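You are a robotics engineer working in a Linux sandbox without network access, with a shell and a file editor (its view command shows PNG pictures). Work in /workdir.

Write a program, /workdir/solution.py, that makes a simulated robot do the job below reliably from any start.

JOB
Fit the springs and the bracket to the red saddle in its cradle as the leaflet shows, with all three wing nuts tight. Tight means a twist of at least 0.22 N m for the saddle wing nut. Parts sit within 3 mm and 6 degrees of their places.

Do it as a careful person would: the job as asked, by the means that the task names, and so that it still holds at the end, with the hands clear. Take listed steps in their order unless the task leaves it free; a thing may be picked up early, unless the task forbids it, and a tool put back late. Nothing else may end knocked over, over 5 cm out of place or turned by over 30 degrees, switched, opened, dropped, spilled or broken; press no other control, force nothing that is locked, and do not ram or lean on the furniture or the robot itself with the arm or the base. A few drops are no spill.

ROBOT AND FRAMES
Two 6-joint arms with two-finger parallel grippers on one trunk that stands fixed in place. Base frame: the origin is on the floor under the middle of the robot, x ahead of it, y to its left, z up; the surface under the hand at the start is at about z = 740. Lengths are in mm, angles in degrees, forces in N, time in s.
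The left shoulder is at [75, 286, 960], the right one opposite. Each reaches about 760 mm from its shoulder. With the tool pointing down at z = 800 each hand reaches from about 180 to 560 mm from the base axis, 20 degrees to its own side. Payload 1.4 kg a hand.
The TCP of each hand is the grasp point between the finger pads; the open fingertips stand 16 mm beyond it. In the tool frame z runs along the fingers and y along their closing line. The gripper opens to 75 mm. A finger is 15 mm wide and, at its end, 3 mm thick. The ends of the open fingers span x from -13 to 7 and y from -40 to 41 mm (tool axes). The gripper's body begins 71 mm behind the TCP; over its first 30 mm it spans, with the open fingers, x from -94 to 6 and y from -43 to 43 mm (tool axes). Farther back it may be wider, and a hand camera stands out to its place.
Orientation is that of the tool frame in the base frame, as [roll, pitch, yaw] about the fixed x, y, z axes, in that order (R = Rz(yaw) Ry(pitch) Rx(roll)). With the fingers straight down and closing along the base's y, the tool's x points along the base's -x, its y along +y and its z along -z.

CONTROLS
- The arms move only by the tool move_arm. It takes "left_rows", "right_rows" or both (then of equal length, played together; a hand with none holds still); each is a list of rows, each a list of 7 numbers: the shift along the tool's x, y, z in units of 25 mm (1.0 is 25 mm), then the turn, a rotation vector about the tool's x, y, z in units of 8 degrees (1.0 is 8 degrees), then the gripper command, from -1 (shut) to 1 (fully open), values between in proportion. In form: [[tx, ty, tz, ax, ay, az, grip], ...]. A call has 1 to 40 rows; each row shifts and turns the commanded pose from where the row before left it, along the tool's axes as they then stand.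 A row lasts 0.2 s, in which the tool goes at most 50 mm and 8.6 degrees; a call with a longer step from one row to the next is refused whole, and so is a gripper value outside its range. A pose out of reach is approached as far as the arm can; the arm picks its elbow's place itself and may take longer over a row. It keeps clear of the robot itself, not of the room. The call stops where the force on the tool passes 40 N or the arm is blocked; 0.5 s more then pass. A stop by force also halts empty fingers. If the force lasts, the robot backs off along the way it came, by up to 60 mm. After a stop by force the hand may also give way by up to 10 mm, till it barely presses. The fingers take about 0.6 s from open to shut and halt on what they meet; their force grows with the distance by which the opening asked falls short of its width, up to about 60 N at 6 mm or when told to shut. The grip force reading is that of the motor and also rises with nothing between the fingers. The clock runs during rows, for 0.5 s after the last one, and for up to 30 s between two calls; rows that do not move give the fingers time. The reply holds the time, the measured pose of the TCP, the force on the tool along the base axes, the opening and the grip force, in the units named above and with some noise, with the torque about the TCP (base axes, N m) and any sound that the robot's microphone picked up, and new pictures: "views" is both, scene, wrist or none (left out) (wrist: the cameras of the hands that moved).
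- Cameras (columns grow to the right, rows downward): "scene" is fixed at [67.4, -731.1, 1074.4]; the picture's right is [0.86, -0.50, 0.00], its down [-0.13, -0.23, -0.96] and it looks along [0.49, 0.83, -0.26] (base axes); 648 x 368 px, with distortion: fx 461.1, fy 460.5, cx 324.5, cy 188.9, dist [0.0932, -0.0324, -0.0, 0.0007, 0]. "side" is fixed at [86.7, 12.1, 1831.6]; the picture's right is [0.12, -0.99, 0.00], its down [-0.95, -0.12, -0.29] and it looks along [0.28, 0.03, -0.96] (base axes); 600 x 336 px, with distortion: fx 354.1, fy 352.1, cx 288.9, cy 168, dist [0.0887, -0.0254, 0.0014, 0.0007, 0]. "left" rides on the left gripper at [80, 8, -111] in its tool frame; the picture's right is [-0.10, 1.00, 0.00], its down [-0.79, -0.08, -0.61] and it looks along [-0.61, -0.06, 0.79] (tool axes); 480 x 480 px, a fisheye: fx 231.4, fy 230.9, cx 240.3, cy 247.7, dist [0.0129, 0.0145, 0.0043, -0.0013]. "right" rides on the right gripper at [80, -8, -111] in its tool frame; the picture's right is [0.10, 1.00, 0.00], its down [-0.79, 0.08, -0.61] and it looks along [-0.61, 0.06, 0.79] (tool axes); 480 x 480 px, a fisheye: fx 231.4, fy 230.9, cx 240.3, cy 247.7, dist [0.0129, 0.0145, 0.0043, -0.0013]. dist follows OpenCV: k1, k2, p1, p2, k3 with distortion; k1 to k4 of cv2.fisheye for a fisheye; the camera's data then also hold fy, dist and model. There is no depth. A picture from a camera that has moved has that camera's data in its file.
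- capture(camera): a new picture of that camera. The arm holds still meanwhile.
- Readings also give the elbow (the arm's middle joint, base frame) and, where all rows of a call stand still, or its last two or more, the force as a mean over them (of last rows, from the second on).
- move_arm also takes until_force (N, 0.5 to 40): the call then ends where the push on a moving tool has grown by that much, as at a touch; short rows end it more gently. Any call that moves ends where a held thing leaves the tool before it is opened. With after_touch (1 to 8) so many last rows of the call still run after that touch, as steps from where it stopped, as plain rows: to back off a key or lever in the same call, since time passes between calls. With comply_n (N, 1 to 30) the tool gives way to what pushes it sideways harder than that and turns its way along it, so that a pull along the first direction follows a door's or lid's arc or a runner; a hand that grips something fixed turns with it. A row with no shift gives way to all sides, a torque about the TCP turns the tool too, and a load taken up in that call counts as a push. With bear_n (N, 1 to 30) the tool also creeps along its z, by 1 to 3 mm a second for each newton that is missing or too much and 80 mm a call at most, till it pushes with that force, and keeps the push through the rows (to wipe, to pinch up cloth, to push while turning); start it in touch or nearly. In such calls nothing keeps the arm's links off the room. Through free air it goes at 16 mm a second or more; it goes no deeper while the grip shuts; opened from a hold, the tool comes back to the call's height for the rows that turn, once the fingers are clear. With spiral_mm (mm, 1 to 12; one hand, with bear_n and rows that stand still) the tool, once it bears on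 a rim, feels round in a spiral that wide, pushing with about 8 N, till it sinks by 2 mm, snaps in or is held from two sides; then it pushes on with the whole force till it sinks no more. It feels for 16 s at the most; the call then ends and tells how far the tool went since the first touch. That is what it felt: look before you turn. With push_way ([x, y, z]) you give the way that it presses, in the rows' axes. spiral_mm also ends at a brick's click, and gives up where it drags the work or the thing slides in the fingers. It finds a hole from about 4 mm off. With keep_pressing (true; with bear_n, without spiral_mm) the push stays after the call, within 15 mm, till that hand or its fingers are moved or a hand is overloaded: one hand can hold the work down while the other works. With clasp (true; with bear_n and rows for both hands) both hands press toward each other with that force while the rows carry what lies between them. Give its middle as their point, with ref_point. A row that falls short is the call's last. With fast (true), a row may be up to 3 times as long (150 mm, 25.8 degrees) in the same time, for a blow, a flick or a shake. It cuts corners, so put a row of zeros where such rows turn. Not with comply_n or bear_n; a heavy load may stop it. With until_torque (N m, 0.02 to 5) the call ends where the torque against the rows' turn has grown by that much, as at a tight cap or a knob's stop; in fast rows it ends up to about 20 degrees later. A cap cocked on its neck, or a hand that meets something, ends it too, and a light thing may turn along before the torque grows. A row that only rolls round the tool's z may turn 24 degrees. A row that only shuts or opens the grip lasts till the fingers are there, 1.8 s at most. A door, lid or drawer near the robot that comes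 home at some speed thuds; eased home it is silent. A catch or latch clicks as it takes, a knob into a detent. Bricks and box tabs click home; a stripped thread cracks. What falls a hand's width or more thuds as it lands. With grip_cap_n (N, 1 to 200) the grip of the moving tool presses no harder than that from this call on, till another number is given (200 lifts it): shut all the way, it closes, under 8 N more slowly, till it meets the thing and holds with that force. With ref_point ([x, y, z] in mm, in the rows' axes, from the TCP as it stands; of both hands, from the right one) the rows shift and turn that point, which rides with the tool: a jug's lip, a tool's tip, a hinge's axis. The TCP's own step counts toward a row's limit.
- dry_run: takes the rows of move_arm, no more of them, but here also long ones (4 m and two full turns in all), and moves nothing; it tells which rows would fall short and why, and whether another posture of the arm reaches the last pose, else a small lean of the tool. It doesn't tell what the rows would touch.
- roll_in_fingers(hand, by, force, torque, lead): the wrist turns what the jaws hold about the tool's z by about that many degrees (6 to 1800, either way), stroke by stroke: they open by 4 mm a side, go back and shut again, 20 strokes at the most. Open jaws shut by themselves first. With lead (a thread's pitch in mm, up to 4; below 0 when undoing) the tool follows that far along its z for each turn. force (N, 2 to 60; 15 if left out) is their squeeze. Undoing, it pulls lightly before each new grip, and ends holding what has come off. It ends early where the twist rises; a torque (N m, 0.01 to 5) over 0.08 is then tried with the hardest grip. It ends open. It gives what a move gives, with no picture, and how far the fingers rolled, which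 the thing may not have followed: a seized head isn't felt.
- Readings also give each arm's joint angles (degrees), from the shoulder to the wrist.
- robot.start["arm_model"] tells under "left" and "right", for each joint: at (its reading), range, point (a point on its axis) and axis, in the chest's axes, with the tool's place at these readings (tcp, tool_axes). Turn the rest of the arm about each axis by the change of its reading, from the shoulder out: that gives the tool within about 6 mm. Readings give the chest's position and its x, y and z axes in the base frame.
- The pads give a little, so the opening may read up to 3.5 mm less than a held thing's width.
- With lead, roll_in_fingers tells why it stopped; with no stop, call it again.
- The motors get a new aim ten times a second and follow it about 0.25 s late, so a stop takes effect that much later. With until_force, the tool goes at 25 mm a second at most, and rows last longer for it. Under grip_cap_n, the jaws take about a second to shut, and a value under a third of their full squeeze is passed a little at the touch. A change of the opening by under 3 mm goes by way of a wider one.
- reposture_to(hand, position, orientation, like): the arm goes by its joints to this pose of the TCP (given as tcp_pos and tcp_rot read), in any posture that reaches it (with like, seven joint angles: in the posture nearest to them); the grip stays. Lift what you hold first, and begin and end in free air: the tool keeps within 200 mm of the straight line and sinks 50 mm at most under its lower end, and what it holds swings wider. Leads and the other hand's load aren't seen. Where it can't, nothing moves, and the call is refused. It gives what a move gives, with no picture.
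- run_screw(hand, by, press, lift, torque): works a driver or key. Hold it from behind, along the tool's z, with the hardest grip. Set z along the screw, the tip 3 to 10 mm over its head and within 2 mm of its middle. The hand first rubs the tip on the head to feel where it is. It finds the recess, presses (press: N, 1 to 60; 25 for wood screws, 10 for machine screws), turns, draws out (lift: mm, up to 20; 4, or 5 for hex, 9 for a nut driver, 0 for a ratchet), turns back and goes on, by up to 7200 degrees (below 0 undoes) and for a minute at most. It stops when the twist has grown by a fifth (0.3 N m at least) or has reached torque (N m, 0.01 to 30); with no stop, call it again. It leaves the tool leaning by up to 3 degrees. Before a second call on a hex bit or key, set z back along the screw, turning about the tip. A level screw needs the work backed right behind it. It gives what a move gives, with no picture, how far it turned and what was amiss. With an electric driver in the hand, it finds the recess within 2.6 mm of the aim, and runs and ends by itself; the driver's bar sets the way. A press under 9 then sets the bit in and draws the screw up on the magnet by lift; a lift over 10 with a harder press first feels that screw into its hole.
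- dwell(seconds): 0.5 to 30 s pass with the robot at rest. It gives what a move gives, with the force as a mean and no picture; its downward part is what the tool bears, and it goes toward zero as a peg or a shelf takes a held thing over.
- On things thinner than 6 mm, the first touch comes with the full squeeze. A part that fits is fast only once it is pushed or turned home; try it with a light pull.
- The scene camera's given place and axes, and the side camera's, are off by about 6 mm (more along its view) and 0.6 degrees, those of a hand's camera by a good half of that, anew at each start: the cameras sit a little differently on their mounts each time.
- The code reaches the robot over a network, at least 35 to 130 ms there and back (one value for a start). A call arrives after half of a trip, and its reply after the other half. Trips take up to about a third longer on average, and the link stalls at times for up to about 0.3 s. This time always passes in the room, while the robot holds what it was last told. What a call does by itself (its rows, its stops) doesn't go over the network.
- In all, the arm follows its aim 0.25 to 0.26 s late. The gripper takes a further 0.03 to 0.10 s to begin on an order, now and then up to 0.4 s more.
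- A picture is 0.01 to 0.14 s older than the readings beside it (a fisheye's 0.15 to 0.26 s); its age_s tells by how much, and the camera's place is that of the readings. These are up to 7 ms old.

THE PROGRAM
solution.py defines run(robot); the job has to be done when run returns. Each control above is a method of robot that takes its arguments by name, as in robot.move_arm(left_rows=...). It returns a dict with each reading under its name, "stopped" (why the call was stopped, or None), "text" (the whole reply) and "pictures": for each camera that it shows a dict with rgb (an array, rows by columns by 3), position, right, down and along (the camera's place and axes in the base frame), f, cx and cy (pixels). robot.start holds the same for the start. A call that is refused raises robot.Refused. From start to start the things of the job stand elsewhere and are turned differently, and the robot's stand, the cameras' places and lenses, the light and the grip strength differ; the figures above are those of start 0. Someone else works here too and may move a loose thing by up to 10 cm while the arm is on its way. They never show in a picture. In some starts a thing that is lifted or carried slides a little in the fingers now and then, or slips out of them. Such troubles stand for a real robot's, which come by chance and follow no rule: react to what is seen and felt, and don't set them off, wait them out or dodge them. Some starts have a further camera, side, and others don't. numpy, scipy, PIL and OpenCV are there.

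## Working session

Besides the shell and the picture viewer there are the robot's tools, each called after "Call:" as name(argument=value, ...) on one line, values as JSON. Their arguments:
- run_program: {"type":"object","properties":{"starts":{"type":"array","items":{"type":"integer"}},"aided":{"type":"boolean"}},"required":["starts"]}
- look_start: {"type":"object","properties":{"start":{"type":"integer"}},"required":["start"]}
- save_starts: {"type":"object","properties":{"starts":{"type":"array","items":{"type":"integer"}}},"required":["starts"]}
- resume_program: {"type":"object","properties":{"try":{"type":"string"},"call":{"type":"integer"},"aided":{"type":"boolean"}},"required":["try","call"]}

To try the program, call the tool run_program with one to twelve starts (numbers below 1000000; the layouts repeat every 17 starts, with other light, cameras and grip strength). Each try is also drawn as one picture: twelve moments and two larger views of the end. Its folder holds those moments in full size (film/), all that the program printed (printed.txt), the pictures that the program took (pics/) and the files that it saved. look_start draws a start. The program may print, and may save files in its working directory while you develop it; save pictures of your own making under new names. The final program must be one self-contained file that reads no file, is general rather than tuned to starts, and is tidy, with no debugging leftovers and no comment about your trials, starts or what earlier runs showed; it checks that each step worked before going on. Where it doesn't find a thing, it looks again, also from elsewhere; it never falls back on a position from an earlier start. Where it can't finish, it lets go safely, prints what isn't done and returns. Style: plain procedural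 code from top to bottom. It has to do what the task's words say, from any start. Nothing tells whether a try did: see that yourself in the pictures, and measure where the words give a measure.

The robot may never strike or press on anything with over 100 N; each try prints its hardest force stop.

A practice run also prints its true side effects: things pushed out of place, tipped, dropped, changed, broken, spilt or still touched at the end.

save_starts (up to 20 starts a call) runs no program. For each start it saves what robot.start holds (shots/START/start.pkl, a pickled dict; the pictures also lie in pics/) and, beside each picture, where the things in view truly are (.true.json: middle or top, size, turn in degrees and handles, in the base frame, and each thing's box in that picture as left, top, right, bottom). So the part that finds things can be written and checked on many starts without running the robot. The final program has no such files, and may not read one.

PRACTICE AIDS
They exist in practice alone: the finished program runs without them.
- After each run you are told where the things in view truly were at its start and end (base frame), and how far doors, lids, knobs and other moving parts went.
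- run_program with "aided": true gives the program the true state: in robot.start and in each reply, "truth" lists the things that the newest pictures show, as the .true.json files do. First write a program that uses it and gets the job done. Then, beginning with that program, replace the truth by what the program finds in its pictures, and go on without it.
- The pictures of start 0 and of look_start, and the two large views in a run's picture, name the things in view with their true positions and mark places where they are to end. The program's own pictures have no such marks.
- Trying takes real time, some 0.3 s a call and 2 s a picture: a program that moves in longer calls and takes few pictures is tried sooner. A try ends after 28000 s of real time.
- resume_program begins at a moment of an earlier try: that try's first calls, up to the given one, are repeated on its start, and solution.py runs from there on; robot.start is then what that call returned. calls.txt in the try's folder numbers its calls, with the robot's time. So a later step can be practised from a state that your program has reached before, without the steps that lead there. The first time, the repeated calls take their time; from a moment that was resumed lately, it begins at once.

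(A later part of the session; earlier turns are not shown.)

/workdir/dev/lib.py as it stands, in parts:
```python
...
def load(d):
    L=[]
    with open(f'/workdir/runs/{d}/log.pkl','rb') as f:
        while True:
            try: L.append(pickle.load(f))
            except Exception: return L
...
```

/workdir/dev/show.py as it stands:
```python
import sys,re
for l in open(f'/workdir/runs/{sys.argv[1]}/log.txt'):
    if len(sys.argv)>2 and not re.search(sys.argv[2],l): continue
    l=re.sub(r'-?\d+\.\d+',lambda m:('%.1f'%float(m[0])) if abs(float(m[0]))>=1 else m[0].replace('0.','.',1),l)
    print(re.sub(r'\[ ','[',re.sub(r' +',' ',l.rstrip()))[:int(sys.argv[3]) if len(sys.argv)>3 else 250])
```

Call:
run_program(starts=[51,52,55,58,60,63], aided=true)

```text
start 51: the program ran to its end; ended at 654 s after 370 calls; force stops 0; side effects: none; picture: runs/011_start51/film.png
truly, at the start (base frame, mm): rubber pad middle [303.0, 40.0, 746.0], turned 40.0 degrees; saddle washer middle [409.0, -56.0, 758.0], turned -77.0 degrees; rubber pad middle [646.0, -154.0, 753.0], turned -20.0 degrees; saddle washer middle [460.0, -151.0, 750.0], turned -75.0 degrees; rubber pad middle [346.0, -79.0, 755.0], turned 120.0 degrees; saddle washer middle [410.0, -165.0, 750.0], turned -98.0 degrees; coil spring middle [426.0, -252.0, 760.0], turned -111.0 degrees; spring cup middle [474.0, -70.0, 754.0], turned 108.0 degrees; coil spring middle [739.0, -126.0, 760.0], turned 38.0 degrees; spring cup middle [708.0, -221.0, 745.0], turned -104.0 degrees; nose spacer middle [502.0, -207.0, 771.0], turned 9.0 degrees; saddle bracket middle [487.0, 528.0, 777.0], turned -97.0 degrees; saddle wing nut middle [541.0, -117.0, 760.0], turned -103.0 degrees;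 saddle wing nut middle [358.0, -162.0, 760.0], turned 64.0 degrees; saddle wing nut middle [328.0, -288.0, 751.0], turned -126.0 degrees; red saddle middle [465.0, 189.0, 789.0], turned -90.0 degrees
truly, at the end (base frame, mm): rubber pad middle [303.0, 40.0, 746.0], turned 40.0 degrees; saddle washer middle [463.0, 144.0, 759.0], turned -21.0 degrees; rubber pad middle [646.0, -154.0, 753.0], turned -20.0 degrees; saddle washer middle [460.0, -151.0, 750.0], turned -75.0 degrees; rubber pad middle [460.0, 193.0, 764.0], turned -13.0 degrees; saddle washer middle [410.0, -165.0, 750.0], turned -98.0 degrees; coil spring middle [426.0, -252.0, 760.0], turned -111.0 degrees; spring cup middle [456.0, 303.0, 763.0], turned 46.0 degrees; coil spring middle [739.0, -126.0, 760.0], turned 38.0 degrees; spring cup middle [708.0, -221.0, 745.0], turned -104.0 degrees; nose spacer middle [502.0, -207.0, 771.0], turned 9.0 degrees; saddle bracket middle [487.0, 528.0, 777.0], turned -97.0 degrees; saddle wing nut middle [541.0, -117.0, 760.0], turned -103.0 degrees; saddle wing nut middle [462.0, 239.0, 769.0], turned 78.0 degrees; saddle wing nut middle [328.0, -288.0, 751.0], turned -126.0 degrees; red saddle middle [465.0, 190.0, 789.0], turned -89.0 degrees

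start 52: the program ran to its end; ended at 458 s after 247 calls; force stops 0; side effects: none; picture: runs/011_start52/film.png
truly, at the start (base frame, mm): rubber pad middle [357.0, -148.0, 751.0], turned 176.0 degrees; saddle washer middle [420.0, -111.0, 750.0], turned -80.0 degrees; rubber pad middle [365.0, -13.0, 746.0], turned -18.0 degrees; saddle washer middle [524.0, -209.0, 750.0], turned -62.0 degrees; rubber pad middle [381.0, 94.0, 746.0], turned 12.0 degrees; saddle washer middle [570.0, -147.0, 750.0], turned -110.0 degrees; coil spring middle [751.0, -185.0, 760.0], turned 8.0 degrees; spring cup middle [565.0, -336.0, 745.0], turned 69.0 degrees; coil spring middle [517.0, -115.0, 769.0], turned -151.0 degrees; spring cup middle [508.0, -313.0, 745.0], turned -119.0 degrees; nose spacer middle [503.0, -64.0, 759.0], turned 175.0 degrees; saddle bracket middle [444.0, 466.0, 777.0], turned -95.0 degrees; saddle wing nut middle [360.0, -98.0, 755.0], turned -163.0 degrees; saddle wing nut middle [758.0, -137.0, 751.0], turned -175.0 degrees; saddle wing nut middle [521.0, -257.0, 760.0], turned -153.0 degrees; pedal block middle [495.0, -385.0, 776.0], turned -80.0 degrees
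truly, at the end (base frame, mm): rubber pad middle [357.0, -148.0, 751.0], turned 176.0 degrees; saddle washer middle [514.0, 91.0, 759.0], turned -85.0 degrees; rubber pad middle [515.0, 140.0, 764.0], turned -166.0 degrees; saddle washer middle [524.0, -209.0, 750.0], turned -62.0 degrees; rubber pad middle [381.0, 94.0, 746.0], turned 12.0 degrees; saddle washer middle [570.0, -147.0, 750.0], turned -110.0 degrees; coil spring middle [751.0, -185.0, 760.0], turned 8.0 degrees; spring cup middle [565.0, -336.0, 745.0], turned 69.0 degrees; coil spring middle [517.0, -115.0, 769.0], turned -151.0 degrees; spring cup middle [508.0, -313.0, 745.0], turned -119.0 degrees; nose spacer middle [503.0, -64.0, 759.0], turned 175.0 degrees; saddle bracket middle [444.0, 466.0, 777.0], turned -95.0 degrees; saddle wing nut middle [360.0, -98.0, 755.0], turned -163.0 degrees; saddle wing nut middle [758.0, -137.0, 751.0], turned -175.0 degrees; saddle wing nut middle [521.0, -257.0, 760.0], turned -153.0 degrees; red saddle middle [514.0, 140.0, 789.0], turned -90.0 degrees

start 55: the program ran to its end; ended at 609 s after 339 calls; force stops 0; side effects: none; picture: runs/011_start55/film.png
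truly, at the start (base frame, mm): rubber pad middle [305.0, 22.0, 746.0], turned 51.0 degrees; saddle washer middle [457.0, -67.0, 750.0], turned -101.0 degrees; rubber pad middle [571.0, -84.0, 755.0], turned 164.0 degrees; saddle washer middle [384.0, -140.0, 750.0], turned -80.0 degrees; rubber pad middle [691.0, -125.0, 746.0], turned 132.0 degrees; saddle washer middle [451.0, -121.0, 750.0], turned -105.0 degrees; coil spring middle [733.0, -194.0, 760.0], turned 29.0 degrees; spring cup middle [509.0, -115.0, 754.0], turned -168.0 degrees; coil spring middle [522.0, -276.0, 760.0], turned 43.0 degrees; spring cup middle [321.0, 100.0, 745.0], turned -156.0 degrees; nose spacer middle [597.0, -162.0, 771.0], turned -144.0 degrees; saddle bracket middle [431.0, 471.0, 777.0], turned 177.0 degrees; saddle wing nut middle [539.0, -182.0, 760.0], turned -23.0 degrees; saddle wing nut middle [359.0, -296.0, 751.0], turned 3.0 degrees; saddle wing nut middle [357.0, -9.0, 753.0], turned -79.0 degrees; knurled nut middle [490.0, -467.0, 874.0], turned -90.0 degrees
truly, at the end (base frame, mm): rubber pad middle [468.0, 191.0, 764.0], turned -178.0 degrees; saddle washer middle [466.0, 143.0, 759.0], turned 147.0 degrees; rubber pad middle [571.0, -84.0, 755.0], turned 164.0 degrees; saddle washer middle [384.0, -140.0, 750.0], turned -80.0 degrees; rubber pad middle [691.0, -125.0, 746.0], turned 132.0 degrees; saddle washer middle [451.0, -121.0, 750.0], turned -105.0 degrees; coil spring middle [733.0, -194.0, 760.0], turned 29.0 degrees; spring cup middle [509.0, -115.0, 754.0], turned -168.0 degrees; coil spring middle [522.0, -276.0, 760.0], turned 43.0 degrees; spring cup middle [468.0, 302.0, 763.0], turned -99.0 degrees; nose spacer middle [597.0, -162.0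, 771.0], turned -144.0 degrees; saddle bracket middle [431.0, 471.0, 777.0], turned 177.0 degrees; saddle wing nut middle [539.0, -182.0, 760.0], turned -23.0 degrees; saddle wing nut middle [359.0, -296.0, 751.0], turned 3.0 degrees; saddle wing nut middle [357.0, -9.0, 753.0], turned -79.0 degrees; red saddle middle [464.0, 191.0, 789.0], turned -91.0 degrees

start 58: the program ran to its end; ended at 681 s after 421 calls; force stops 0; side effects: none; picture: runs/011_start58/film.png
truly, at the start (base frame, mm): rubber pad middle [642.0, -152.0, 746.0], turned 84.0 degrees; saddle washer middle [343.0, -22.0, 750.0], turned -83.0 degrees; rubber pad middle [429.0, 12.0, 755.0], turned -13.0 degrees; saddle washer middle [323.0, -82.0, 750.0], turned -90.0 degrees; rubber pad middle [550.0, -188.0, 746.0], turned -17.0 degrees; saddle washer middle [363.0, -116.0, 750.0], turned -82.0 degrees; coil spring middle [635.0, -62.0, 754.0], turned 90.0 degrees; spring cup middle [451.0, -55.0, 754.0], turned -6.0 degrees; coil spring middle [479.0, -204.0, 760.0], turned 165.0 degrees; spring cup middle [277.0, 123.0, 745.0], turned -57.0 degrees; nose spacer middle [682.0, -22.0, 762.0], turned 117.0 degrees; saddle bracket middle [400.0, 553.0, 777.0], turned 18.0 degrees; saddle wing nut middle [274.0, -58.0, 760.0], turned -105.0 degrees; saddle wing nut middle [526.0, -43.0, 760.0], turned -106.0 degrees; saddle wing nut middle [433.0, -108.0, 760.0], turned -27.0 degrees; pedal block middle [395.0, -285.0, 776.0], turned -80.0 degrees
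truly, at the end (base frame, mm): rubber pad middle [642.0, -152.0, 746.0], turned 84.0 degrees; saddle washer middle [360.0, 211.0, 759.0], turned -162.0 degrees; rubber pad middle [411.0, 234.0, 764.0], turned 32.0 degrees; saddle washer middle [323.0, -82.0, 750.0], turned -90.0 degrees; rubber pad middle [550.0, -188.0, 746.0], turned -17.0 degrees; saddle washer middle [363.0, -116.0, 750.0], turned -82.0 degrees; coil spring middle [635.0, -62.0, 754.0], turned 90.0 degrees; spring cup middle [451.0, -55.0, 754.0], turned -6.0 degrees; coil spring middle [479.0, -204.0, 760.0], turned 165.0 degrees; spring cup middle [407.0, 350.0, 763.0], turned 61.0 degrees; nose spacer middle [682.0, -22.0, 762.0], turned 117.0 degrees; saddle bracket middle [400.0, 553.0, 777.0], turned 18.0 degrees; saddle wing nut middle [415.0, 292.0, 769.0], turned -97.0 degrees; saddle wing nut middle [526.0, -43.0, 760.0], turned -106.0 degrees; saddle wing nut middle [433.0, -108.0, 760.0], turned -27.0 degrees; red saddle middle [415.0, 240.0, 789.0], turned -90.0 degrees

start 60: the program ran to its end; ended at 602 s after 340 calls; force stops 0; side effects: none; picture: runs/011_start60/film.png
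truly, at the start (base frame, mm): rubber pad middle [583.0, -232.0, 755.0], turned -91.0 degrees; saddle washer middle [468.0, -148.0, 750.0], turned -77.0 degrees; rubber pad middle [585.0, -159.0, 755.0], turned 170.0 degrees; saddle washer middle [367.0, -114.0, 750.0], turned -109.0 degrees; rubber pad middle [475.0, -250.0, 755.0], turned -57.0 degrees; saddle washer middle [531.0, -198.0, 750.0], turned -110.0 degrees; coil spring middle [469.0, -193.0, 769.0], turned 84.0 degrees; spring cup middle [536.0, -65.0, 749.0], turned -149.0 degrees; coil spring middle [528.0, -148.0, 769.0], turned -168.0 degrees; spring cup middle [346.0, -335.0, 745.0], turned 59.0 degrees; nose spacer middle [303.0, -230.0, 762.0], turned -73.0 degrees; saddle bracket middle [471.0, 446.0, 777.0], turned 68.0 degrees; saddle wing nut middle [326.0, 104.0, 751.0], turned 4.0 degrees; saddle wing nut middle [717.0, -145.0, 751.0], turned 154.0 degrees; saddle wing nut middle [309.0, 44.0, 751.0], turned -131.0 degrees; pedal block middle [445.0, -385.0, 776.0], turned -80.0 degrees
truly, at the end (base frame, mm): rubber pad middle [583.0, -232.0, 755.0], turned -91.0 degrees; saddle washer middle [468.0, -148.0, 750.0], turned -77.0 degrees; rubber pad middle [443.0, 128.0, 764.0], turned -177.0 degrees; saddle washer middle [364.0, -193.0, 750.0], turned -109.0 degrees; rubber pad middle [475.0, -250.0, 755.0], turned -57.0 degrees; saddle washer middle [531.0, -198.0, 750.0], turned -110.0 degrees; coil spring middle [469.0, -193.0, 769.0], turned 84.0 degrees; spring cup middle [536.0, -65.0, 749.0], turned -149.0 degrees; coil spring middle [528.0, -148.0, 769.0], turned -168.0 degrees; spring cup middle [465.0, 19.0, 763.0], turned 27.0 degrees; nose spacer middle [303.0,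 -230.0, 762.0], turned -73.0 degrees; saddle bracket middle [471.0, 446.0, 777.0], turned 68.0 degrees; saddle wing nut middle [326.0, 104.0, 751.0], turned 4.0 degrees; saddle wing nut middle [717.0, -145.0, 751.0], turned 154.0 degrees; saddle wing nut middle [464.0, 194.0, 769.0], turned 80.0 degrees; red saddle middle [464.0, 140.0, 789.0], turned -90.0 degrees

start 63: the program ran to its end; ended at 725 s after 390 calls; force stops 0; side effects: none; picture: runs/011_start63/film.png
truly, at the start (base frame, mm): rubber pad middle [789.0, -252.0, 746.0], turned 135.0 degrees; saddle washer middle [459.0, -221.0, 750.0], turned -86.0 degrees; rubber pad middle [637.0, -261.0, 755.0], turned 137.0 degrees; saddle washer middle [514.0, -317.0, 750.0], turned -61.0 degrees; rubber pad middle [392.0, -430.0, 746.0], turned -55.0 degrees; saddle washer middle [411.0, -317.0, 750.0], turned -60.0 degrees; coil spring middle [782.0, -323.0, 760.0], turned -144.0 degrees; spring cup middle [374.0, -138.0, 745.0], turned 28.0 degrees; coil spring middle [562.0, -260.0, 769.0], turned 100.0 degrees; spring cup middle [622.0, -320.0, 754.0], turned 70.0 degrees; nose spacer middle [413.0, -231.0, 771.0], turned 77.0 degrees; saddle bracket middle [461.0, 347.0, 777.0], turned -117.0 degrees; saddle wing nut middle [465.0, -434.0, 751.0], turned -46.0 degrees; saddle wing nut middle [382.0, -26.0, 751.0], turned -104.0 degrees; saddle wing nut middle [580.0, -406.0, 751.0], turned -167.0 degrees; pedal block middle [495.0, -485.0, 776.0], turned -80.0 degrees
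truly, at the end (base frame, mm): rubber pad middle [789.0, -252.0, 746.0], turned 135.0 degrees; saddle washer middle [459.0, -221.0, 750.0], turned -86.0 degrees; rubber pad middle [637.0, -261.0, 755.0], turned 137.0 degrees; saddle washer middle [527.0, 2.0, 759.0], turned -87.0 degrees; rubber pad middle [502.0, 36.0, 764.0], turned 2.0 degrees; saddle washer middle [411.0, -317.0, 750.0], turned -60.0 degrees; coil spring middle [782.0, -323.0, 760.0], turned -144.0 degrees; spring cup middle [511.0, 152.0, 763.0], turned 43.0 degrees; coil spring middle [562.0, -260.0, 769.0], turned 100.0 degrees; spring cup middle [622.0, -320.0, 754.0], turned 70.0 degrees; nose spacer middle [413.0, -231.0, 771.0], turned 77.0 degrees; saddle bracket middle [461.0, 347.0, 777.0], turned -117.0 degrees; saddle wing nut middle [465.0, -434.0, 751.0], turned -46.0 degrees; saddle wing nut middle [514.0, 91.0, 769.0], turned 46.0 degrees; saddle wing nut middle [580.0, -406.0, 751.0], turned -167.0 degrees; red saddle middle [514.0, 38.0, 789.0], turned -90.0 degrees
```

```bash
cd /workdir; cat > dev/trials.py <<'E'
import sys;sys.path.insert(0,'dev')
from lib import *
R=[]
for d in sorted(glob.glob('runs/%s_*'%sys.argv[1])):
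    d=d[5:]
    for e in load(d):
        if e['kind']=='trial': R.append(dict(e,d=d))
        if e['kind']=='state' and R: R[-1].setdefault(e['tag'],e)
f=lambda v:'%.1f,%.1f,%.1f'%tuple(v)
E
cat > tmp/t.py <<'E'
exec(open('dev/trials.py').read())
Q=[r for r in R if 'level' in r]
for r in Q: r['dz']=r['level']['rel'][2]-r['land']['rel'][2];r['ok']=r['dz']<-3.5;r['ao']=abs(r['o'])
print(np.sort([r['dz'] for r in Q]).round(0))
for k in ('d','part','sg','th','press','side','ao'): print(k,{str(v)[-6:]:'%d/%d'%(sum(r['ok'] for r in Q if r[k]==v),sum(r[k]==v for r in Q)) for v in sorted({r[k] for r in Q})})
for r in Q:
    if not r['ok']: print(r['d'][-2:],r['n'],r['part'],r['sg'],r['th'],r['press'],r['side'],r['o'],*[f(r[t]['rel']) for t in('hover','land','slid','level')],'F',f(r['land']['force']),f(r['slid']['force']))
E
python tmp/t.py 011
```

```text
[-23. -19. -15. -14. -14. -14. -13. -13. -12. -12. -12. -11. -11. -11. -11. -11. -11. -11. -11. -10. -10. -10. -10. -10. -10. -10. -10. -10. -10. -10.  -9.  -9.  -9.  -9.  -9.  -9.  -9.  -9.  -9.
  -9.  -9.  -9.  -9.  -9.  -9.  -9.  -9.  -8.  -8.  -8.  -8.  -8.  -8.  -8.  -8.  -8.  -8.  -8.  -8.  -8.  -8.  -8.  -8.  -8.  -7.  -7.  -7.  -7.  -7.  -1.  -1.  -1.  -1.  -0.  -0.  -0.  -0.  -0.
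  -0.   0.   0.   0.   0.   0.   0.   0.   0.   0.   1.   1.   1.   1.   1.   1.   1.   1.   1.   1.   1.   1.   1.   1.   1.   1.   1.   1.   1.   1.   1.   1.   1.   1.   1.   1.   1.   1.   1.
   1.   1.   1.   1.   1.   1.   1.   1.   2.   2.   2.]
d {'tart51': '14/24', 'tart52': '9/16', 'tart55': '15/24', 'tart58': '11/24', 'tart60': '8/16', 'tart63': '12/24'}
part {'cup': '33/40', 'pad': '17/48', 'washer': '19/40'}
sg {'-1': '44/64', '1': '25/64'}
th {'12': '29/44', '17': '16/38', '22': '24/46'}
press {'1.5': '35/57', '3.5': '34/71'}
side {'1.5': '28/70', '3.5': '41/58'}
ao {'0': '25/47', '1': '19/34', '2': '25/47'}
51 78 pad -1 12 3.5 1.5 0 3.7,-0.4,4.2 3.9,0.4,-0.8 2.8,0.4,-0.7 3.0,0.7,0.3 F -0.3,-0.0,5.3 3.5,-0.2,7.2
51 85 pad 1 22 3.5 1.5 -1 3.4,-0.7,5.7 4.4,-1.2,-2.7 3.0,-0.2,-3.5 3.1,0.5,-2.7 F 0.2,0.9,3.2 4.4,0.1,7.2
51 102 pad 1 12 1.5 1.5 1 3.8,0.1,3.5 3.9,0.0,-2.3 2.0,0.1,-2.4 2.6,0.2,-2.3 F 0.3,-0.6,3.1 2.6,-1.9,4.2
51 117 pad 1 22 1.5 3.5 -2 4.4,-2.3,4.4 4.3,-3.1,-3.0 2.8,-3.5,-2.9 3.6,-2.4,-2.6 F 0.8,-1.7,1.9 4.7,-1.4,4.0
51 133 pad 1 12 3.5 3.5 -1 4.3,-1.8,4.3 4.3,-1.2,-2.9 1.9,-0.7,-2.9 2.5,0.2,-2.8 F 0.5,0.5,3.0 5.0,1.2,6.7
51 178 cup -1 12 1.5 1.5 1 3.3,1.0,5.1 3.4,1.0,-0.6 0.2,1.6,-0.6 -0.4,2.3,0.0 F 0.2,-0.3,5.0 0.5,-0.6,2.9
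51 256 washer -1 12 3.5 1.5 2 3.3,1.8,4.5 2.3,1.6,-0.3 1.2,1.1,-0.6 -0.5,1.3,-0.4 F 0.6,-1.8,3.2 3.3,-1.3,5.2
51 281 washer 1 22 3.5 1.5 2 4.5,1.0,4.2 4.9,0.5,-3.1 3.6,0.1,-3.4 3.9,0.3,-2.0 F -0.7,-0.7,2.0 3.6,-0.1,7.3
51 299 washer 1 22 3.5 1.5 2 4.7,1.6,4.2 4.7,2.1,-1.4 3.2,1.4,-1.8 3.7,1.4,-0.8 F 1.1,0.2,4.3 2.9,0.4,6.6
51 306 washer -1 12 3.5 1.5 0 4.2,-0.6,4.9 4.6,0.6,-0.4 2.9,0.8,-0.7 2.2,1.3,0.1 F 1.6,-1.3,3.9 4.4,0.3,6.4
52 85 pad 1 12 1.5 3.5 2 4.3,2.7,4.5 4.3,2.9,-1.6 1.4,3.1,-2.0 2.8,2.0,-1.4 F 0.2,0.6,3.3 3.2,0.4,4.3
52 93 pad -1 12 1.5 1.5 0 4.2,-0.5,5.5 3.7,-0.9,-1.9 1.8,-1.1,-1.5 2.1,-1.0,-0.8 F 1.2,-0.1,3.1 2.1,-0.3,2.6
52 103 pad 1 22 3.5 3.5 -1 4.8,-0.4,4.4 4.3,-1.7,-3.2 2.3,-1.2,-3.5 4.0,-2.0,-2.2 F 1.3,-0.1,2.7 5.3,-0.7,5.7
52 120 pad 1 12 1.5 1.5 0 4.2,0.7,4.7 4.2,0.2,-2.8 1.9,0.5,-2.9 3.1,-0.0,-2.6 F 0.8,-0.3,1.6 1.6,-0.1,4.8
52 136 pad 1 22 1.5 1.5 -1 4.1,-0.8,4.8 3.5,-0.8,-3.2 2.3,-1.0,-3.3 3.1,-0.9,-2.6 F 0.4,0.9,2.3 3.2,-0.3,4.8
52 196 washer 1 22 3.5 1.5 2 4.3,2.3,5.2 4.1,1.5,-1.5 1.4,1.3,-2.1 1.2,-1.7,-0.2 F 0.2,-0.5,3.0 3.6,0.7,5.3
52 204 washer -1 17 1.5 3.5 -2 4.1,-2.0,4.8 5.5,-3.8,0.1 0.5,-2.4,1.1 1.4,-3.4,0.9 F -0.3,-0.4,3.6 3.7,0.3,3.3
55 78 pad -1 12 3.5 3.5 -2 4.2,-2.4,4.8 4.4,-4.2,0.7 3.1,-2.9,1.0 3.6,-4.1,1.4 F 0.8,1.2,5.0 4.5,0.7,5.2
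55 87 pad 1 12 3.5 3.5 0 4.4,-0.8,4.9 4.4,-1.5,0.4 2.5,-1.0,-0.1 2.4,-1.4,1.3 F 0.7,0.1,6.7 5.4,-0.0,8.7
55 105 pad 1 22 3.5 1.5 2 3.5,1.8,3.1 3.4,2.3,-0.7 3.0,2.1,-1.2 3.2,1.9,0.6 F 0.9,0.3,4.3 4.1,0.3,7.0
55 120 pad 1 17 3.5 3.5 0 3.3,0.2,4.8 3.2,-0.4,-1.0 1.3,-0.2,-1.0 2.1,-0.6,0.3 F 1.0,0.5,4.6 4.8,-1.4,7.0
55 137 pad 1 22 1.5 1.5 -2 4.0,-3.0,4.0 3.8,-4.7,-0.6 2.9,-4.5,-0.8 3.3,-4.4,0.2 F 0.1,1.0,3.7 4.7,0.2,4.6
55 175 cup 1 12 3.5 3.5 -2 3.9,-2.3,4.2 3.6,-4.6,1.2 0.0,-4.7,1.6 -0.2,-4.5,1.4 F -0.4,-0.3,7.2 5.2,1.3,5.3
55 195 cup 1 17 1.5 1.5 -2 4.8,-1.4,2.3 4.5,-3.4,0.6 2.7,-3.2,0.8 1.0,-4.4,1.5 F 0.5,1.2,5.8 2.9,-0.6,4.3
55 273 washer 1 22 3.5 1.5 -1 4.9,-1.5,4.2 4.9,-1.6,-1.1 3.7,-1.8,-1.3 4.6,-1.8,0.6 F 1.7,-0.1,5.4 4.4,-0.1,5.4
55 309 washer 1 12 3.5 1.5 0 4.2,0.1,3.9 4.0,-1.9,-1.2 2.1,-1.6,-1.6 2.2,-2.2,-0.5 F 0.8,-0.1,6.0 3.4,-0.0,4.8
58 88 pad 1 22 1.5 1.5 0 4.8,-0.7,5.4 4.5,0.7,-0.3 2.7,-0.1,-0.1 3.5,-0.2,0.9 F 1.2,1.0,5.4 4.1,0.6,6.7
58 107 pad 1 17 3.5 3.5 0 4.5,-1.2,6.1 4.3,1.0,-0.1 1.9,0.7,-0.1 3.1,0.5,0.9 F 1.4,0.9,6.4 3.4,0.8,6.9
58 117 pad -1 17 3.5 1.5 2 4.5,1.0,5.2 3.4,2.0,0.3 2.6,1.6,0.4 2.6,0.6,0.8 F 1.5,1.0,4.1 4.1,-1.9,4.9
58 127 pad 1 17 3.5 3.5 -2 4.4,-0.9,4.7 3.8,-0.8,-0.7 1.6,-0.8,-0.6 2.9,-0.8,0.3 F 0.5,0.1,5.9 6.1,1.4,10.3
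58 146 pad 1 17 3.5 3.5 0 4.4,0.5,4.2 4.5,0.8,-0.8 1.6,0.6,-0.7 3.0,0.1,-0.2 F 0.6,2.3,7.2 4.4,0.8,7.8
58 240 cup 1 17 3.5 3.5 2 4.7,3.2,4.0 4.6,3.0,3.0 3.1,2.6,3.6 3.4,2.5,3.8 F 1.9,0.7,9.3 5.8,1.9,9.8
58 269 washer -1 17 3.5 1.5 -2 3.7,-2.1,4.6 3.4,-1.2,1.2 3.6,-1.5,1.1 4.1,-1.1,2.0 F 1.4,-0.2,5.4 4.9,0.5,6.0
58 277 washer 1 22 3.5 1.5 0 3.9,-0.3,5.0 3.8,-1.1,1.7 2.8,-1.5,1.6 3.6,-1.1,1.5 F 0.8,-1.0,7.5 3.0,-0.3,8.3
58 284 washer -1 17 3.5 1.5 2 5.0,1.6,4.1 4.2,2.4,1.4 4.2,2.0,1.5 4.9,2.2,2.0 F 2.1,-0.9,6.3 5.4,-1.4,6.7
58 291 washer 1 22 1.5 1.5 0 3.8,1.0,5.5 4.3,0.5,1.3 3.0,0.7,1.6 4.2,0.7,1.8 F 1.5,-0.9,6.8 4.7,-1.1,6.4
58 301 washer -1 17 3.5 1.5 -1 4.7,-0.9,4.5 4.3,-0.4,1.1 2.9,-0.5,1.3 3.3,-0.3,1.8 F 2.1,-0.8,6.8 4.7,-0.2,6.3
58 309 washer 1 22 3.5 3.5 0 3.7,-0.1,4.6 4.0,-0.3,1.3 2.7,-0.7,1.3 3.5,-0.3,1.7 F 0.3,-0.8,8.2 5.5,-1.6,8.9
58 316 washer -1 22 1.5 1.5 0 3.2,-0.4,3.4 3.9,1.1,0.9 3.6,0.9,1.0 4.3,1.6,1.2 F 1.7,-1.3,5.9 4.8,0.2,5.6
60 82 pad -1 17 3.5 1.5 2 3.7,2.9,5.0 3.4,3.6,-0.9 2.8,3.4,-1.4 1.5,3.9,0.0 F 0.4,0.1,1.9 1.7,-0.5,4.9
60 90 pad 1 22 1.5 1.5 -1 3.3,-0.8,4.8 3.6,-0.2,-3.3 1.3,0.4,-3.9 2.4,0.1,-1.9 F -1.0,-0.5,1.7 2.4,2.0,3.3
60 99 pad -1 22 3.5 1.5 -2 4.4,-2.5,4.8 4.1,-1.3,-1.9 2.6,-1.1,-2.4 0.3,0.7,-0.3 F 0.9,-2.8,3.0 2.8,-1.1,3.9
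60 107 pad 1 17 1.5 1.5 1 4.0,1.6,6.0 5.5,2.0,0.4 2.7,2.9,0.2 3.6,2.6,1.2 F -0.0,1.4,3.4 1.6,0.9,2.3
60 114 pad -1 17 3.5 1.5 -1 4.7,-0.8,4.7 4.2,0.1,-1.3 2.7,-0.2,-2.0 0.7,1.3,-0.2 F 0.6,-1.8,1.7 3.5,-1.0,5.8
60 121 pad 1 17 3.5 3.5 0 3.4,-0.2,4.8 3.9,1.2,-2.0 0.3,1.1,-3.2 3.0,0.8,-0.7 F -0.3,0.0,1.8 2.5,-1.2,4.8
60 131 pad -1 17 1.5 1.5 0 4.2,0.9,6.1 4.0,0.9,-1.4 2.6,1.1,-1.3 1.6,1.0,-0.1 F 0.2,-0.6,1.8 3.7,-1.0,3.3
60 173 cup 1 17 3.5 1.5 -1 4.5,-1.6,2.2 5.2,0.3,-3.5 2.7,1.2,-4.9 5.2,1.3,-2.4 F 0.4,0.2,-0.1 1.8,0.5,4.0
63 89 pad 1 22 3.5 1.5 -2 4.8,-2.3,2.8 4.9,-1.6,-3.6 3.6,-2.7,-6.8 2.4,-0.4,-4.8 F 0.2,1.2,-0.6 2.4,-2.7,4.0
63 107 pad 1 12 1.5 1.5 0 4.1,0.0,6.5 4.3,0.6,-4.0 1.1,-1.3,-5.9 -1.1,1.2,-5.3 F -0.4,1.1,1.4 1.8,2.5,2.1
63 124 pad 1 12 1.5 3.5 0 3.7,0.9,5.9 3.8,-1.4,-7.3 -2.3,-1.7,-7.2 -1.7,-0.9,-7.3 F -0.3,1.2,2.1 2.8,-0.5,3.3
63 141 pad 1 17 1.5 1.5 0 4.3,-0.3,5.1 3.7,-0.8,-5.6 -2.6,-1.9,-6.2 -0.9,-0.6,-6.2 F 0.3,2.1,-0.8 3.0,2.1,1.4
63 207 cup -1 17 3.5 1.5 1 3.2,3.4,5.8 3.8,0.1,-1.4 0.9,-0.4,-1.8 1.4,-0.8,-0.3 F -1.0,-0.8,1.8 1.9,-1.3,3.7
63 217 cup 1 17 3.5 1.5 2 3.6,2.8,4.9 3.3,3.4,-0.9 1.8,3.8,-1.4 2.8,2.8,-1.6 F 0.5,-0.6,2.7 2.9,1.2,4.5
63 263 washer -1 22 3.5 1.5 0 3.7,-1.0,8.5 3.8,-0.8,-3.3 2.0,0.0,-3.7 2.5,0.9,-2.6 F -0.5,-3.6,1.6 1.9,3.8,3.1
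63 290 washer 1 17 3.5 1.5 0 4.5,0.9,4.4 4.3,-0.4,-4.7 2.6,-1.3,-6.2 3.9,-0.6,-4.1 F 1.0,2.1,1.7 3.1,0.1,4.6
63 301 washer -1 22 1.5 1.5 -1 4.0,-0.0,5.6 3.9,-1.3,-2.4 2.5,-1.5,-2.8 2.6,-0.1,-1.9 F 0.8,1.6,1.3 2.0,0.4,2.7
63 310 washer 1 17 1.5 1.5 0 3.9,-1.0,4.5 3.9,-0.9,-4.6 1.8,-1.5,-5.4 0.5,1.9,-3.7 F -0.4,-0.6,0.3 1.5,-2.2,1.6
63 318 washer -1 22 3.5 1.5 -2 3.6,-1.9,7.4 3.5,-2.1,-1.9 1.7,-2.0,-2.7 2.1,-1.0,-2.1 F 0.1,0.5,2.0 3.4,0.1,4.4
63 326 washer 1 22 1.5 3.5 -1 5.0,-1.3,5.5 4.9,-2.5,-5.7 -2.0,-3.5,-4.8 0.1,-0.1,-3.9 F 0.5,1.7,3.2 2.5,-4.4,-0.1
```

```bash
cd /workdir; cat > tmp/t.py <<'E'
exec(open('dev/trials.py').read())
Q=[r for r in R if 'level' in r]
for r in Q: r['dz']=r['level']['rel'][2]-r['land']['rel'][2];r['ok']=r['dz']<-3.5;r['ao']=abs(r['o']);r['k']=(r['sg'],float(r['press']),float(r['side']))
for k in ('k',): print(k,{str(v):'%d/%d'%(sum(r['ok'] for r in Q if r[k]==v),sum(r[k]==v for r in Q)) for v in sorted({r[k] for r in Q})})
for d in sorted({r['d'] for r in Q}):
  for k in ('pad','cup','washer'):
    S=[r for r in Q if r['ok'] and r['d']==d and r['part']==k]
    print(d[-2:],k,' | '.join('%d %d (%.1f,%.1f) slid %.1f %.1f'%(r['sg'],r['th'],r['level']['rel'][0]*r['sg'],r['level']['rel'][1],r['slid']['rel'][0],r['slid']['rel'][2]-r['land']['rel'][2]) for r in S[:5]))
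for r in R:
    if r['part']=='nut': print(r['d'][-2:],r['n'],*[f(r[t]['rel']) for t in('hover','land','turn','pull','back','off') if t in r],'by',r['turn']['by'],'F',*['%.1f'%r[t]['force'][2] for t in('land','turn','pull','off')],'T',r['turn']['torque'][2])
E
python tmp/t.py 011; grep -h "PLAN\|no plan" runs/011*/log.txt | cut -c1-50 | tr '\n' ';'
```

```text
k {'(-1, 1.5, 1.5)': '12/17', '(-1, 1.5, 3.5)': '11/12', '(-1, 3.5, 1.5)': '5/18', '(-1, 3.5, 3.5)': '16/17', '(1, 1.5, 1.5)': '7/19', '(1, 1.5, 3.5)': '5/9', '(1, 3.5, 1.5)': '4/16', '(1, 3.5, 3.5)': '9/20'}
51 pad -1 12 (0.0,-0.3) slid -2.4 0.4 | -1 17 (-1.1,0.7) slid -0.3 -2.9 | -1 12 (-0.5,0.4) slid -1.2 -2.5
51 cup -1 22 (0.5,-0.2) slid -2.3 0.2 | 1 17 (-1.0,-0.2) slid -1.7 -3.3 | 1 17 (-0.5,-0.7) slid -1.3 -2.8 | -1 12 (0.8,0.3) slid -3.3 -5.6 | 1 12 (-0.9,-0.6) slid -2.0 -3.2
51 washer 1 17 (0.6,-1.2) slid -1.6 -5.2 | -1 22 (0.8,0.5) slid -2.8 -1.2 | -1 12 (0.7,-0.1) slid 1.0 0.4 | 1 22 (0.0,-0.1) slid -2.2 -1.1
52 pad -1 22 (-0.7,-1.3) slid -0.8 -1.1 | -1 12 (-1.1,-0.2) slid -1.9 -1.5 | -1 22 (-1.6,-0.7) slid -1.5 -1.3
52 cup 
52 washer -1 22 (0.0,-1.1) slid -1.9 -1.8 | 1 22 (-2.0,0.5) slid -0.5 -0.2 | -1 22 (-0.5,-0.9) slid -1.7 -3.2 | 1 17 (1.2,0.2) slid 0.2 -6.1 | -1 22 (-1.0,-0.6) slid -2.1 -4.6
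55 pad -1 22 (-0.9,-0.8) slid -1.1 -3.0 | -1 17 (-1.1,-1.1) slid 2.7 0.1 | -1 17 (-1.7,-0.5) slid -0.9 -1.6
55 cup -1 12 (-0.6,-0.5) slid -0.9 -3.8 | -1 12 (0.2,-0.9) slid -2.4 -5.3 | -1 22 (-1.0,-1.5) slid -1.0 -3.4 | 1 12 (-0.8,-0.7) slid 0.8 -0.1 | -1 12 (-0.1,-0.6) slid -2.3 -1.0
55 washer -1 17 (-0.5,-0.7) slid -1.2 -1.9 | -1 17 (-1.1,-1.6) slid 0.9 -1.9 | 1 12 (-2.4,0.0) slid -5.0 -3.0 | -1 12 (-1.4,-1.0) slid 0.5 0.3 | -1 12 (-0.6,-0.9) slid -1.0 -0.8
58 pad -1 22 (0.3,-0.2) slid -2.5 -1.3 | -1 17 (-0.7,0.2) slid -2.0 -0.7 | -1 12 (-1.2,-0.1) slid 1.1 0.0
58 cup -1 12 (-0.2,-0.2) slid -2.2 -2.4 | 1 12 (2.2,0.9) slid 1.1 -0.7 | -1 22 (-0.0,-1.0) slid -1.6 -3.5 | 1 12 (1.7,0.9) slid 0.9 -4.5 | -1 22 (-0.2,-0.9) slid -1.5 -3.5
58 washer 1 12 (-5.7,0.6) slid -5.3 -4.9
60 pad 1 22 (-1.0,0.5) slid -2.8 -1.1
60 cup -1 22 (1.4,0.1) slid -3.7 -3.1 | -1 17 (1.1,0.3) slid -3.1 -5.9 | 1 22 (0.1,0.2) slid -1.9 -6.7 | -1 17 (1.3,-0.1) slid -4.3 -13.6 | 1 22 (-1.0,1.9) slid -5.8 -2.4
60 washer 
63 pad -1 22 (0.1,-1.7) slid -2.9 -1.5 | -1 22 (-1.6,-0.1) slid -0.1 -4.8 | -1 12 (-3.0,-0.4) slid 0.5 -7.6 | -1 12 (-2.6,0.1) slid 0.0 -8.8
63 cup -1 17 (0.4,-0.8) slid -2.8 -4.4 | 1 22 (-0.3,0.2) slid -1.8 -2.7 | -1 22 (-0.6,0.5) slid -1.4 -3.1 | 1 12 (-0.9,-0.2) slid -0.5 -0.3 | -1 12 (0.0,-0.6) slid -2.5 -6.2
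63 washer 1 22 (-2.0,0.9) slid -5.4 -4.8 | -1 12 (-0.3,-0.0) slid -0.5 -4.2
51 343 -0.9,0.4,4.8 -0.7,-0.4,-0.7 -1.0,-0.9,-0.7 -0.9,-1.1,-0.4 -0.7,-0.2,-0.7 -1.6,0.2,4.8 by 35 F 4.5 3.7 -4.4 0.1 T 0.03
51 353 -1.4,-2.4,4.9 -1.5,-1.9,0.2 -0.4,0.0,-0.8 -0.2,-0.2,-0.2 1.1,-0.2,0.0 2.1,-0.1,0.3 by 35 F 6.0 1.5 -4.9 -2.0 T 0.06
58 351 0.7,-1.8,3.3 0.3,-1.2,2.5 -0.2,-2.4,2.4 -0.4,-1.8,5.8 0.6,0.3,1.7 1.3,-0.3,2.4 by 35 F 11.3 5.9 -0.5 -0.5 T 0.0
58 361 -1.4,0.6,1.4 -1.1,1.2,0.8 -1.8,-0.6,0.5 -1.8,-0.4,1.3 -2.5,0.9,1.0 -2.7,0.9,5.0 by 35 F 6.9 5.6 -5.0 0.0 T 0.06
58 373 1.8,0.6,2.4 1.9,0.8,0.4 1.5,-0.7,0.2 1.6,-1.0,1.1 2.0,0.4,0.5 2.5,1.4,4.2 by 35 F 6.4 6.6 -3.2 0.3 T 0.04
58 383 -2.1,-0.8,1.6 -2.3,-0.2,1.0 -2.5,-2.2,0.9 -2.0,-1.8,2.0 -2.9,-0.8,1.4 -3.4,-0.3,4.0 by 40 F 8.3 4.7 -3.9 -0.4 T 0.07
58 394 0.1,1.9,3.0 0.4,3.1,1.6 1.8,1.7,1.7 0.7,1.1,2.9 0.1,5.0,2.7 1.3,0.9,4.2 by 40 F 9.6 6.3 -0.9 0.0 T 0.04
58 406 -1.9,-1.6,3.1 -1.8,-1.1,0.6 -2.1,-2.7,0.5 -1.1,-2.6,1.0 -1.6,-0.7,0.8 -2.1,-1.3,2.4 by 40 F 7.8 5.5 -2.5 -0.4 T 0.05
60 273 -2.2,0.2,5.8 -1.4,0.8,-0.1 -2.0,-1.0,-0.2 -1.9,-1.3,0.7 -1.3,0.0,0.2 -0.9,-0.9,4.3 by 35 F 4.6 4.0 -2.8 -0.5 T 0.06
60 282 2.3,-0.7,4.6 2.2,-0.5,-0.0 2.4,0.7,0.4 2.4,-3.9,2.3 1.1,-0.9,0.9 3.6,-3.2,4.8 by 35 F 5.4 4.2 -1.2 0.9 T -0.01
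60 294 0.7,2.2,4.1 0.8,2.9,0.7 0.4,0.9,0.3 0.0,-1.7,1.3 1.1,-0.1,0.4 -0.0,1.0,7.6 by 35 F 4.4 4.6 -0.1 0.4 T 0.05
60 304 -0.6,-1.4,4.2 -1.4,2.1,-0.5 -1.2,0.7,-0.5 -0.9,0.3,0.1 -1.4,2.2,-0.4 -1.3,2.6,4.0 by 35 F 3.1 3.2 -3.1 -0.2 T 0.04
60 315 2.6,-1.9,5.3 2.1,-0.7,-0.8 1.2,-2.9,-0.7 1.4,-2.8,0.3 1.4,-1.0,-0.5 1.7,-1.3,2.6 by 35 F 1.9 2.6 -4.2 -0.5 T -0.01
60 326 2.3,-0.3,4.7 2.2,1.1,0.6 1.8,0.2,0.7 2.6,0.3,4.1 2.1,-0.2,1.2 2.5,-0.1,7.2 by 35 F 7.1 2.4 -0.1 -0.9 T 0.02
63 356 0.7,0.2,6.0 0.9,-0.9,-1.2 -1.5,-2.4,-1.9 -1.4,-1.3,-0.7 1.7,-1.0,-0.7 1.9,-0.2,1.5 by 120 F 2.9 4.2 -2.1 -0.5 T 0.03
63 371 0.2,-1.2,3.6 -0.7,-0.5,-1.9 2.1,-1.9,-2.3 1.8,-0.1,-1.3 -1.1,-0.4,-1.2 -1.1,1.6,1.6 by 120 F 4.0 3.7 -4.3 -0.4 T 0.06
[64 145] PLAN pad left 1 0.00 True [346.1  -79.76 ;[145 294] PLAN cup left 1 22.50 True [473.6  -70.7;[241 445] PLAN washer left 1 0.00 True [408.81 -56;[327 585] PLAN nut left 1 22.50 True [ 357.37 -163;[63 143] PLAN pad left 1 0.00 True [364.59 -13.24 ;[148 300] no plan cup;[148 300] PLAN washer left 1 0.00 True [ 419.92 -1;[247 458] no plan nut;[64 144] PLAN pad left 1 2.50 True [302.99  22.21 ;[151 296] PLAN cup left 1 0.00 True [320.05 101.11;[243 437] PLAN washer left 1 -5.00 True [455.33 -6;[339 609] no plan nut;[62 138] PLAN pad left 1 0.00 True [426.17  11.47 ;[159 290] PLAN cup left 1 0.00 True [275.09 123.73;[254 434] PLAN washer left 1 0.00 True [340.5  -22;[337 564] PLAN nut left 1 0.00 True [273.99 -57.62;[62 136] PLAN pad right 2 -30.00 True [ 584.23 -15;[151 296] PLAN cup right 2 -30.00 True [ 344.99 -3;[243 450] PLAN washer left 1 0.00 True [ 365.43 -1;[259 484] PLAN nut left 1 0.00 True [307.84  44.56;[64 142] PLAN pad right 2 0.00 True [ 392.33 -431.;[156 310] PLAN cup left 1 -2.50 True [ 373.11 -138;[247 471] PLAN washer right 2 0.00 True [ 513.81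 -;[339 622] PLAN nut left 1 0.00 True [380.86 -26.63;
```

```bash
cd /workdir; python dev/show.py 011_start58 '' 130 | sed -n 1,36p; for s in 51 52 55 58 60 63; do python dev/show.py 011_start$s 'PLAN|down|shut|END|STOP|TEXT' 100 | sed 's/^[^]]*]//' | paste -sd' ' | sed 's/PLAN/\n/g' | sed -E 's/\[[^]]*\] \[[^]]*,[^]]*\]//'; done
```

```text
[62 138] cal [412.8 240.8 0. ] [413.9 241.2 -0. ] [0. 0. -.11] 28
[62 138] PLAN pad left 1 .00 True [426.2 11.5 749. ] [429.0, 12.0, 755.0]
[64 158] take pad [.11 .51 -0. ] .86
[65 160] settle [.26 .2 -2.3] 64.5
[66 160] take pad [.05 -.14 -0. ] .80
[67 161] settle [-1.4 .74 -3.2] 64.5
[68 162] settle [2.6 -1.9 2.1] 65.4
[69 162] settle [1.6 -1.3 1.1] 64.8
[72 165] down [-1.5 -2.9 -2.3] rise 2.3 [1.1 .3 4.1]
[74 167] shut 30.7 32.0 [-1.0 -1.6 -2.8 ] [1.3 -.1 2.2]
[76 169] held pad w 30.7 sup .76 [.87 .14 .59] [-.08 3.8 -.02]
[77 173] q [6.4 11.9 117.3 50.0 -3.7 -74.6 ]
[79 175] held pad w 30.7 sup .73 [-.1 .27 .16] [-.29 .48 .24]
[79 175] saddle [-1.7 -.28 .24] -.47 .64
[79 175] stud [.72 -.11 -.03] .74
[79 175] TRIAL pad sg -1 th 22 press 1.5 side 3.5 o 0
[80 177] settle [1.6 .06 .31] 112.6
[81 178] settle [1.4 .81 .79] 112.5
[82 179] settle [-.25 .29 .22] 112.3
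[82 179] hover [3.8 -.31 4.8] tilt [-.12 21.9 -.2 ] F [.33 -.14 -.2 ] Tz -.02 w 30.7
[83 181] land [3.7 -.58 .25] tilt [-.57 22.3 .03] F [.38 .17 5.8 ] Tz -.01 w 30.7
[84 183] slid [-2.5 .52 -1.1] tilt [-.22 22.3 .18] F [2.7 .69 .2 ] Tz .04 w 30.7
[85 185] level [-.35 -.24 -8.0] tilt [-.35 .02 .14] F [.14 .94 .5 ] Tz -.03 w 30.7
[85 185] RESULT -8.3
[88 189] held pad w 30.7 sup .73 [-.12 -.29 .58] [-.14 .96 -.11]
[88 189] saddle [.63 -.75 -.27] .14 .57
[88 189] stud [.22 -.04 -.06] .69
[88 189] TRIAL pad sg 1 th 22 press 1.5 side 1.5 o 0
[89 190] settle [2.0 .47 1.3] 123.9
[90 191] settle [1.6 .52 1.2] 123.9
[91 192] settle [-.5 .86 -.44] 123.5
[91 192] hover [4.8 -.67 5.4] tilt [.2 -21.7 .58] F [.59 -.1 -1.2 ] Tz -.01 w 30.7
[92 194] land [4.5 .72 -.32] tilt [.19 -21.8 -.06] F [1.2 1.0 5.4 ] Tz .00 w 30.7
[93 196] slid [2.7 -.13 -.05] tilt [.09 -21.7 -1. ] F [4.1 .6 6.7 ] Tz -.01 w 30.7
[94 198] level [3.5 -.19 .88] tilt [.43 .76 -.46] F [1.6 1.6 5.7 ] Tz .00 w 30.7
[94 198] RESULT 1.2
 
 pad left 1 .00 True   down [.16 -.99 -1.5] rise 1.5 [-.2 .4 5.5]  shut 30.2 32.0 [.46 -.29 -2.2] [.3 -.2 1.3]  
 cup left 1 22.5 True   down [-.69 -.05 -.97] rise 1.2 [-1.5 1.5 4.4]  shut 29.1 31.0 [-.13 .72 -1.7] [-.5 .8 .6]  
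 washer left 1 .00 True   down [.19 .04 -.83] rise .83 [.4 -.8 6.1]  shut 19.5 22.0 [.02 -1.1 -1.6] [1.1 -1.4 2.2]  
 nut left 1 22.5 True   down [-.01 .68 -2.1] rise 1.9 [0. 1.6 5.9]  shut 14.8 16.0 [.08 .25 -2.8] [2.5 -2.1 1.2]  END real 823 s, pics 70
 
 pad left 1 .00 True   down [-.21 .79 -.64] rise .64 [-1. .4 4.1]  shut 29.5 32.0 [-.3 .3 -1.3] [.1 -.7 .9]  
 washer left 1 .00 True   down [-1.7 .26 -.82] rise .82 [2. -1.8 4. ]  shut 19.3 22.0 [-2.3 .79 -.7 ] [1.1 -1. 3.3]  END real 593 s, pics 52
 
 pad left 1 2.5 True   down [.78 .48 -3.4 ] rise 3.4 [.4 .7 8.4]  shut 29.4 32.0 [.96 .46 -3.4] [1.4 -1.7 2.6]  
 cup left 1 .00 True   down [.7 .94 -2.6] rise 2.6 [-1.8 1.1 7.3]  shut 29.4 31.0 [.45 .44 -3.0] [-.5 .5 1.5]  
 washer left 1 -5.0 True   down [.61 -.12 -.87] rise .92 [-2.4 2.6 3.7]  shut 19.5 22.0 [.79 .59 -1.4] [.2 .2 1.9]  END real 766 s, pics 64
 
 pad left 1 .00 True   down [-1.5 -2.9 -2.3] rise 2.3 [1.1 .3 4.1]  shut 30.7 32.0 [-1.0 -1.6 -2.8 ] [1.3 -.1 2.2]  
 cup left 1 .00 True   down [-.59 -.54 -5.2] rise 5.2 [-.9 -1.1 10.4]  shut 27.4 31.0 [-.28 -.53 -4.9] [.4 -.3 1.6]  
 washer left 1 .00 True   down [-1.2 -.43 -3.2 ] rise 3.2 [-.5 1.3 5.6]  shut 19.2 22.0 [-.41 2.5 -3.5] [-.9 .4 2.6]  STOPPED stopped in row 24 (left hand): the held thing left the tool; the commanded pose is  
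 nut left 1 .00 True   down [-.24 2.3 -4.2] rise 4.2 [-1. -.4 7.2]  shut 15.2 16.0 [-.65 1.3 -4.9 ] [-1. -.3 2.4]  END real 905 s, pics 74
 
 pad right 2 -30.0 True   down [1.2 2.5 .3 ] rise .33 [-1.4 -1.7 2.8]  shut 30.7 32.0 [-.06 .95 .27] [-3.6 0. 2.6]  
 cup right 2 -30.0 True   down [1.9 .21 -2.3] rise 2.9 [-1.3 -.1 5.1]  shut 29.5 31.0 [2.6 -.97 -2.5] [.2 -1.1 2.9]  TEXT right hand out of reach, approached as far as the arm can: row 17 (row 17: joint 4, 6  
 washer left 1 .00 True   down [-.3 -.49 -3.5] rise 3.5 [2.6 -2.4 6.9]  shut .00 22.0 [-.61 -.08 -4.1] [-.8 .8 .2]  
 nut left 1 .00 True   down [-.35 -1.5 -4.2] rise 4.2 [.2 .4 8. ]  shut 16.0 16.0 [-.39 -.62 -4.5 ] [.5 .8 2.8]  END real 739 s, pics 65
 
 pad right 2 .00 True   down [.27 .01 -1.0] rise 1.0 [-.2 1. 5.4]  shut 28.7 32.0 [-.42 -.85 -2.5] [.1 .3 0. ]  
 cup left 1 -2.5 True   down [.21 .62 -1.6] rise 1.6 [-1.8 3.1 3.8]  shut 27.9 31.0 [-.08 1.9 -2.4] [1.1 -2.3 2. ]  
 washer right 2 .00 True   down [1.1 -.1 .95] rise -.95 [-1.9 -.2 2.9]  shut 19.5 22.0 [1.9 -.41 -.08] [-.8 .8 .2]  
 nut left 1 .00 True   down [.81 -.82 .77] rise -.77 [-1.2 2.1 2.6]  shut 15.3 16.0 [1.7 -1.7 0. ] [-1.4 1. -.3]  END real 979 s, pics 70
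```

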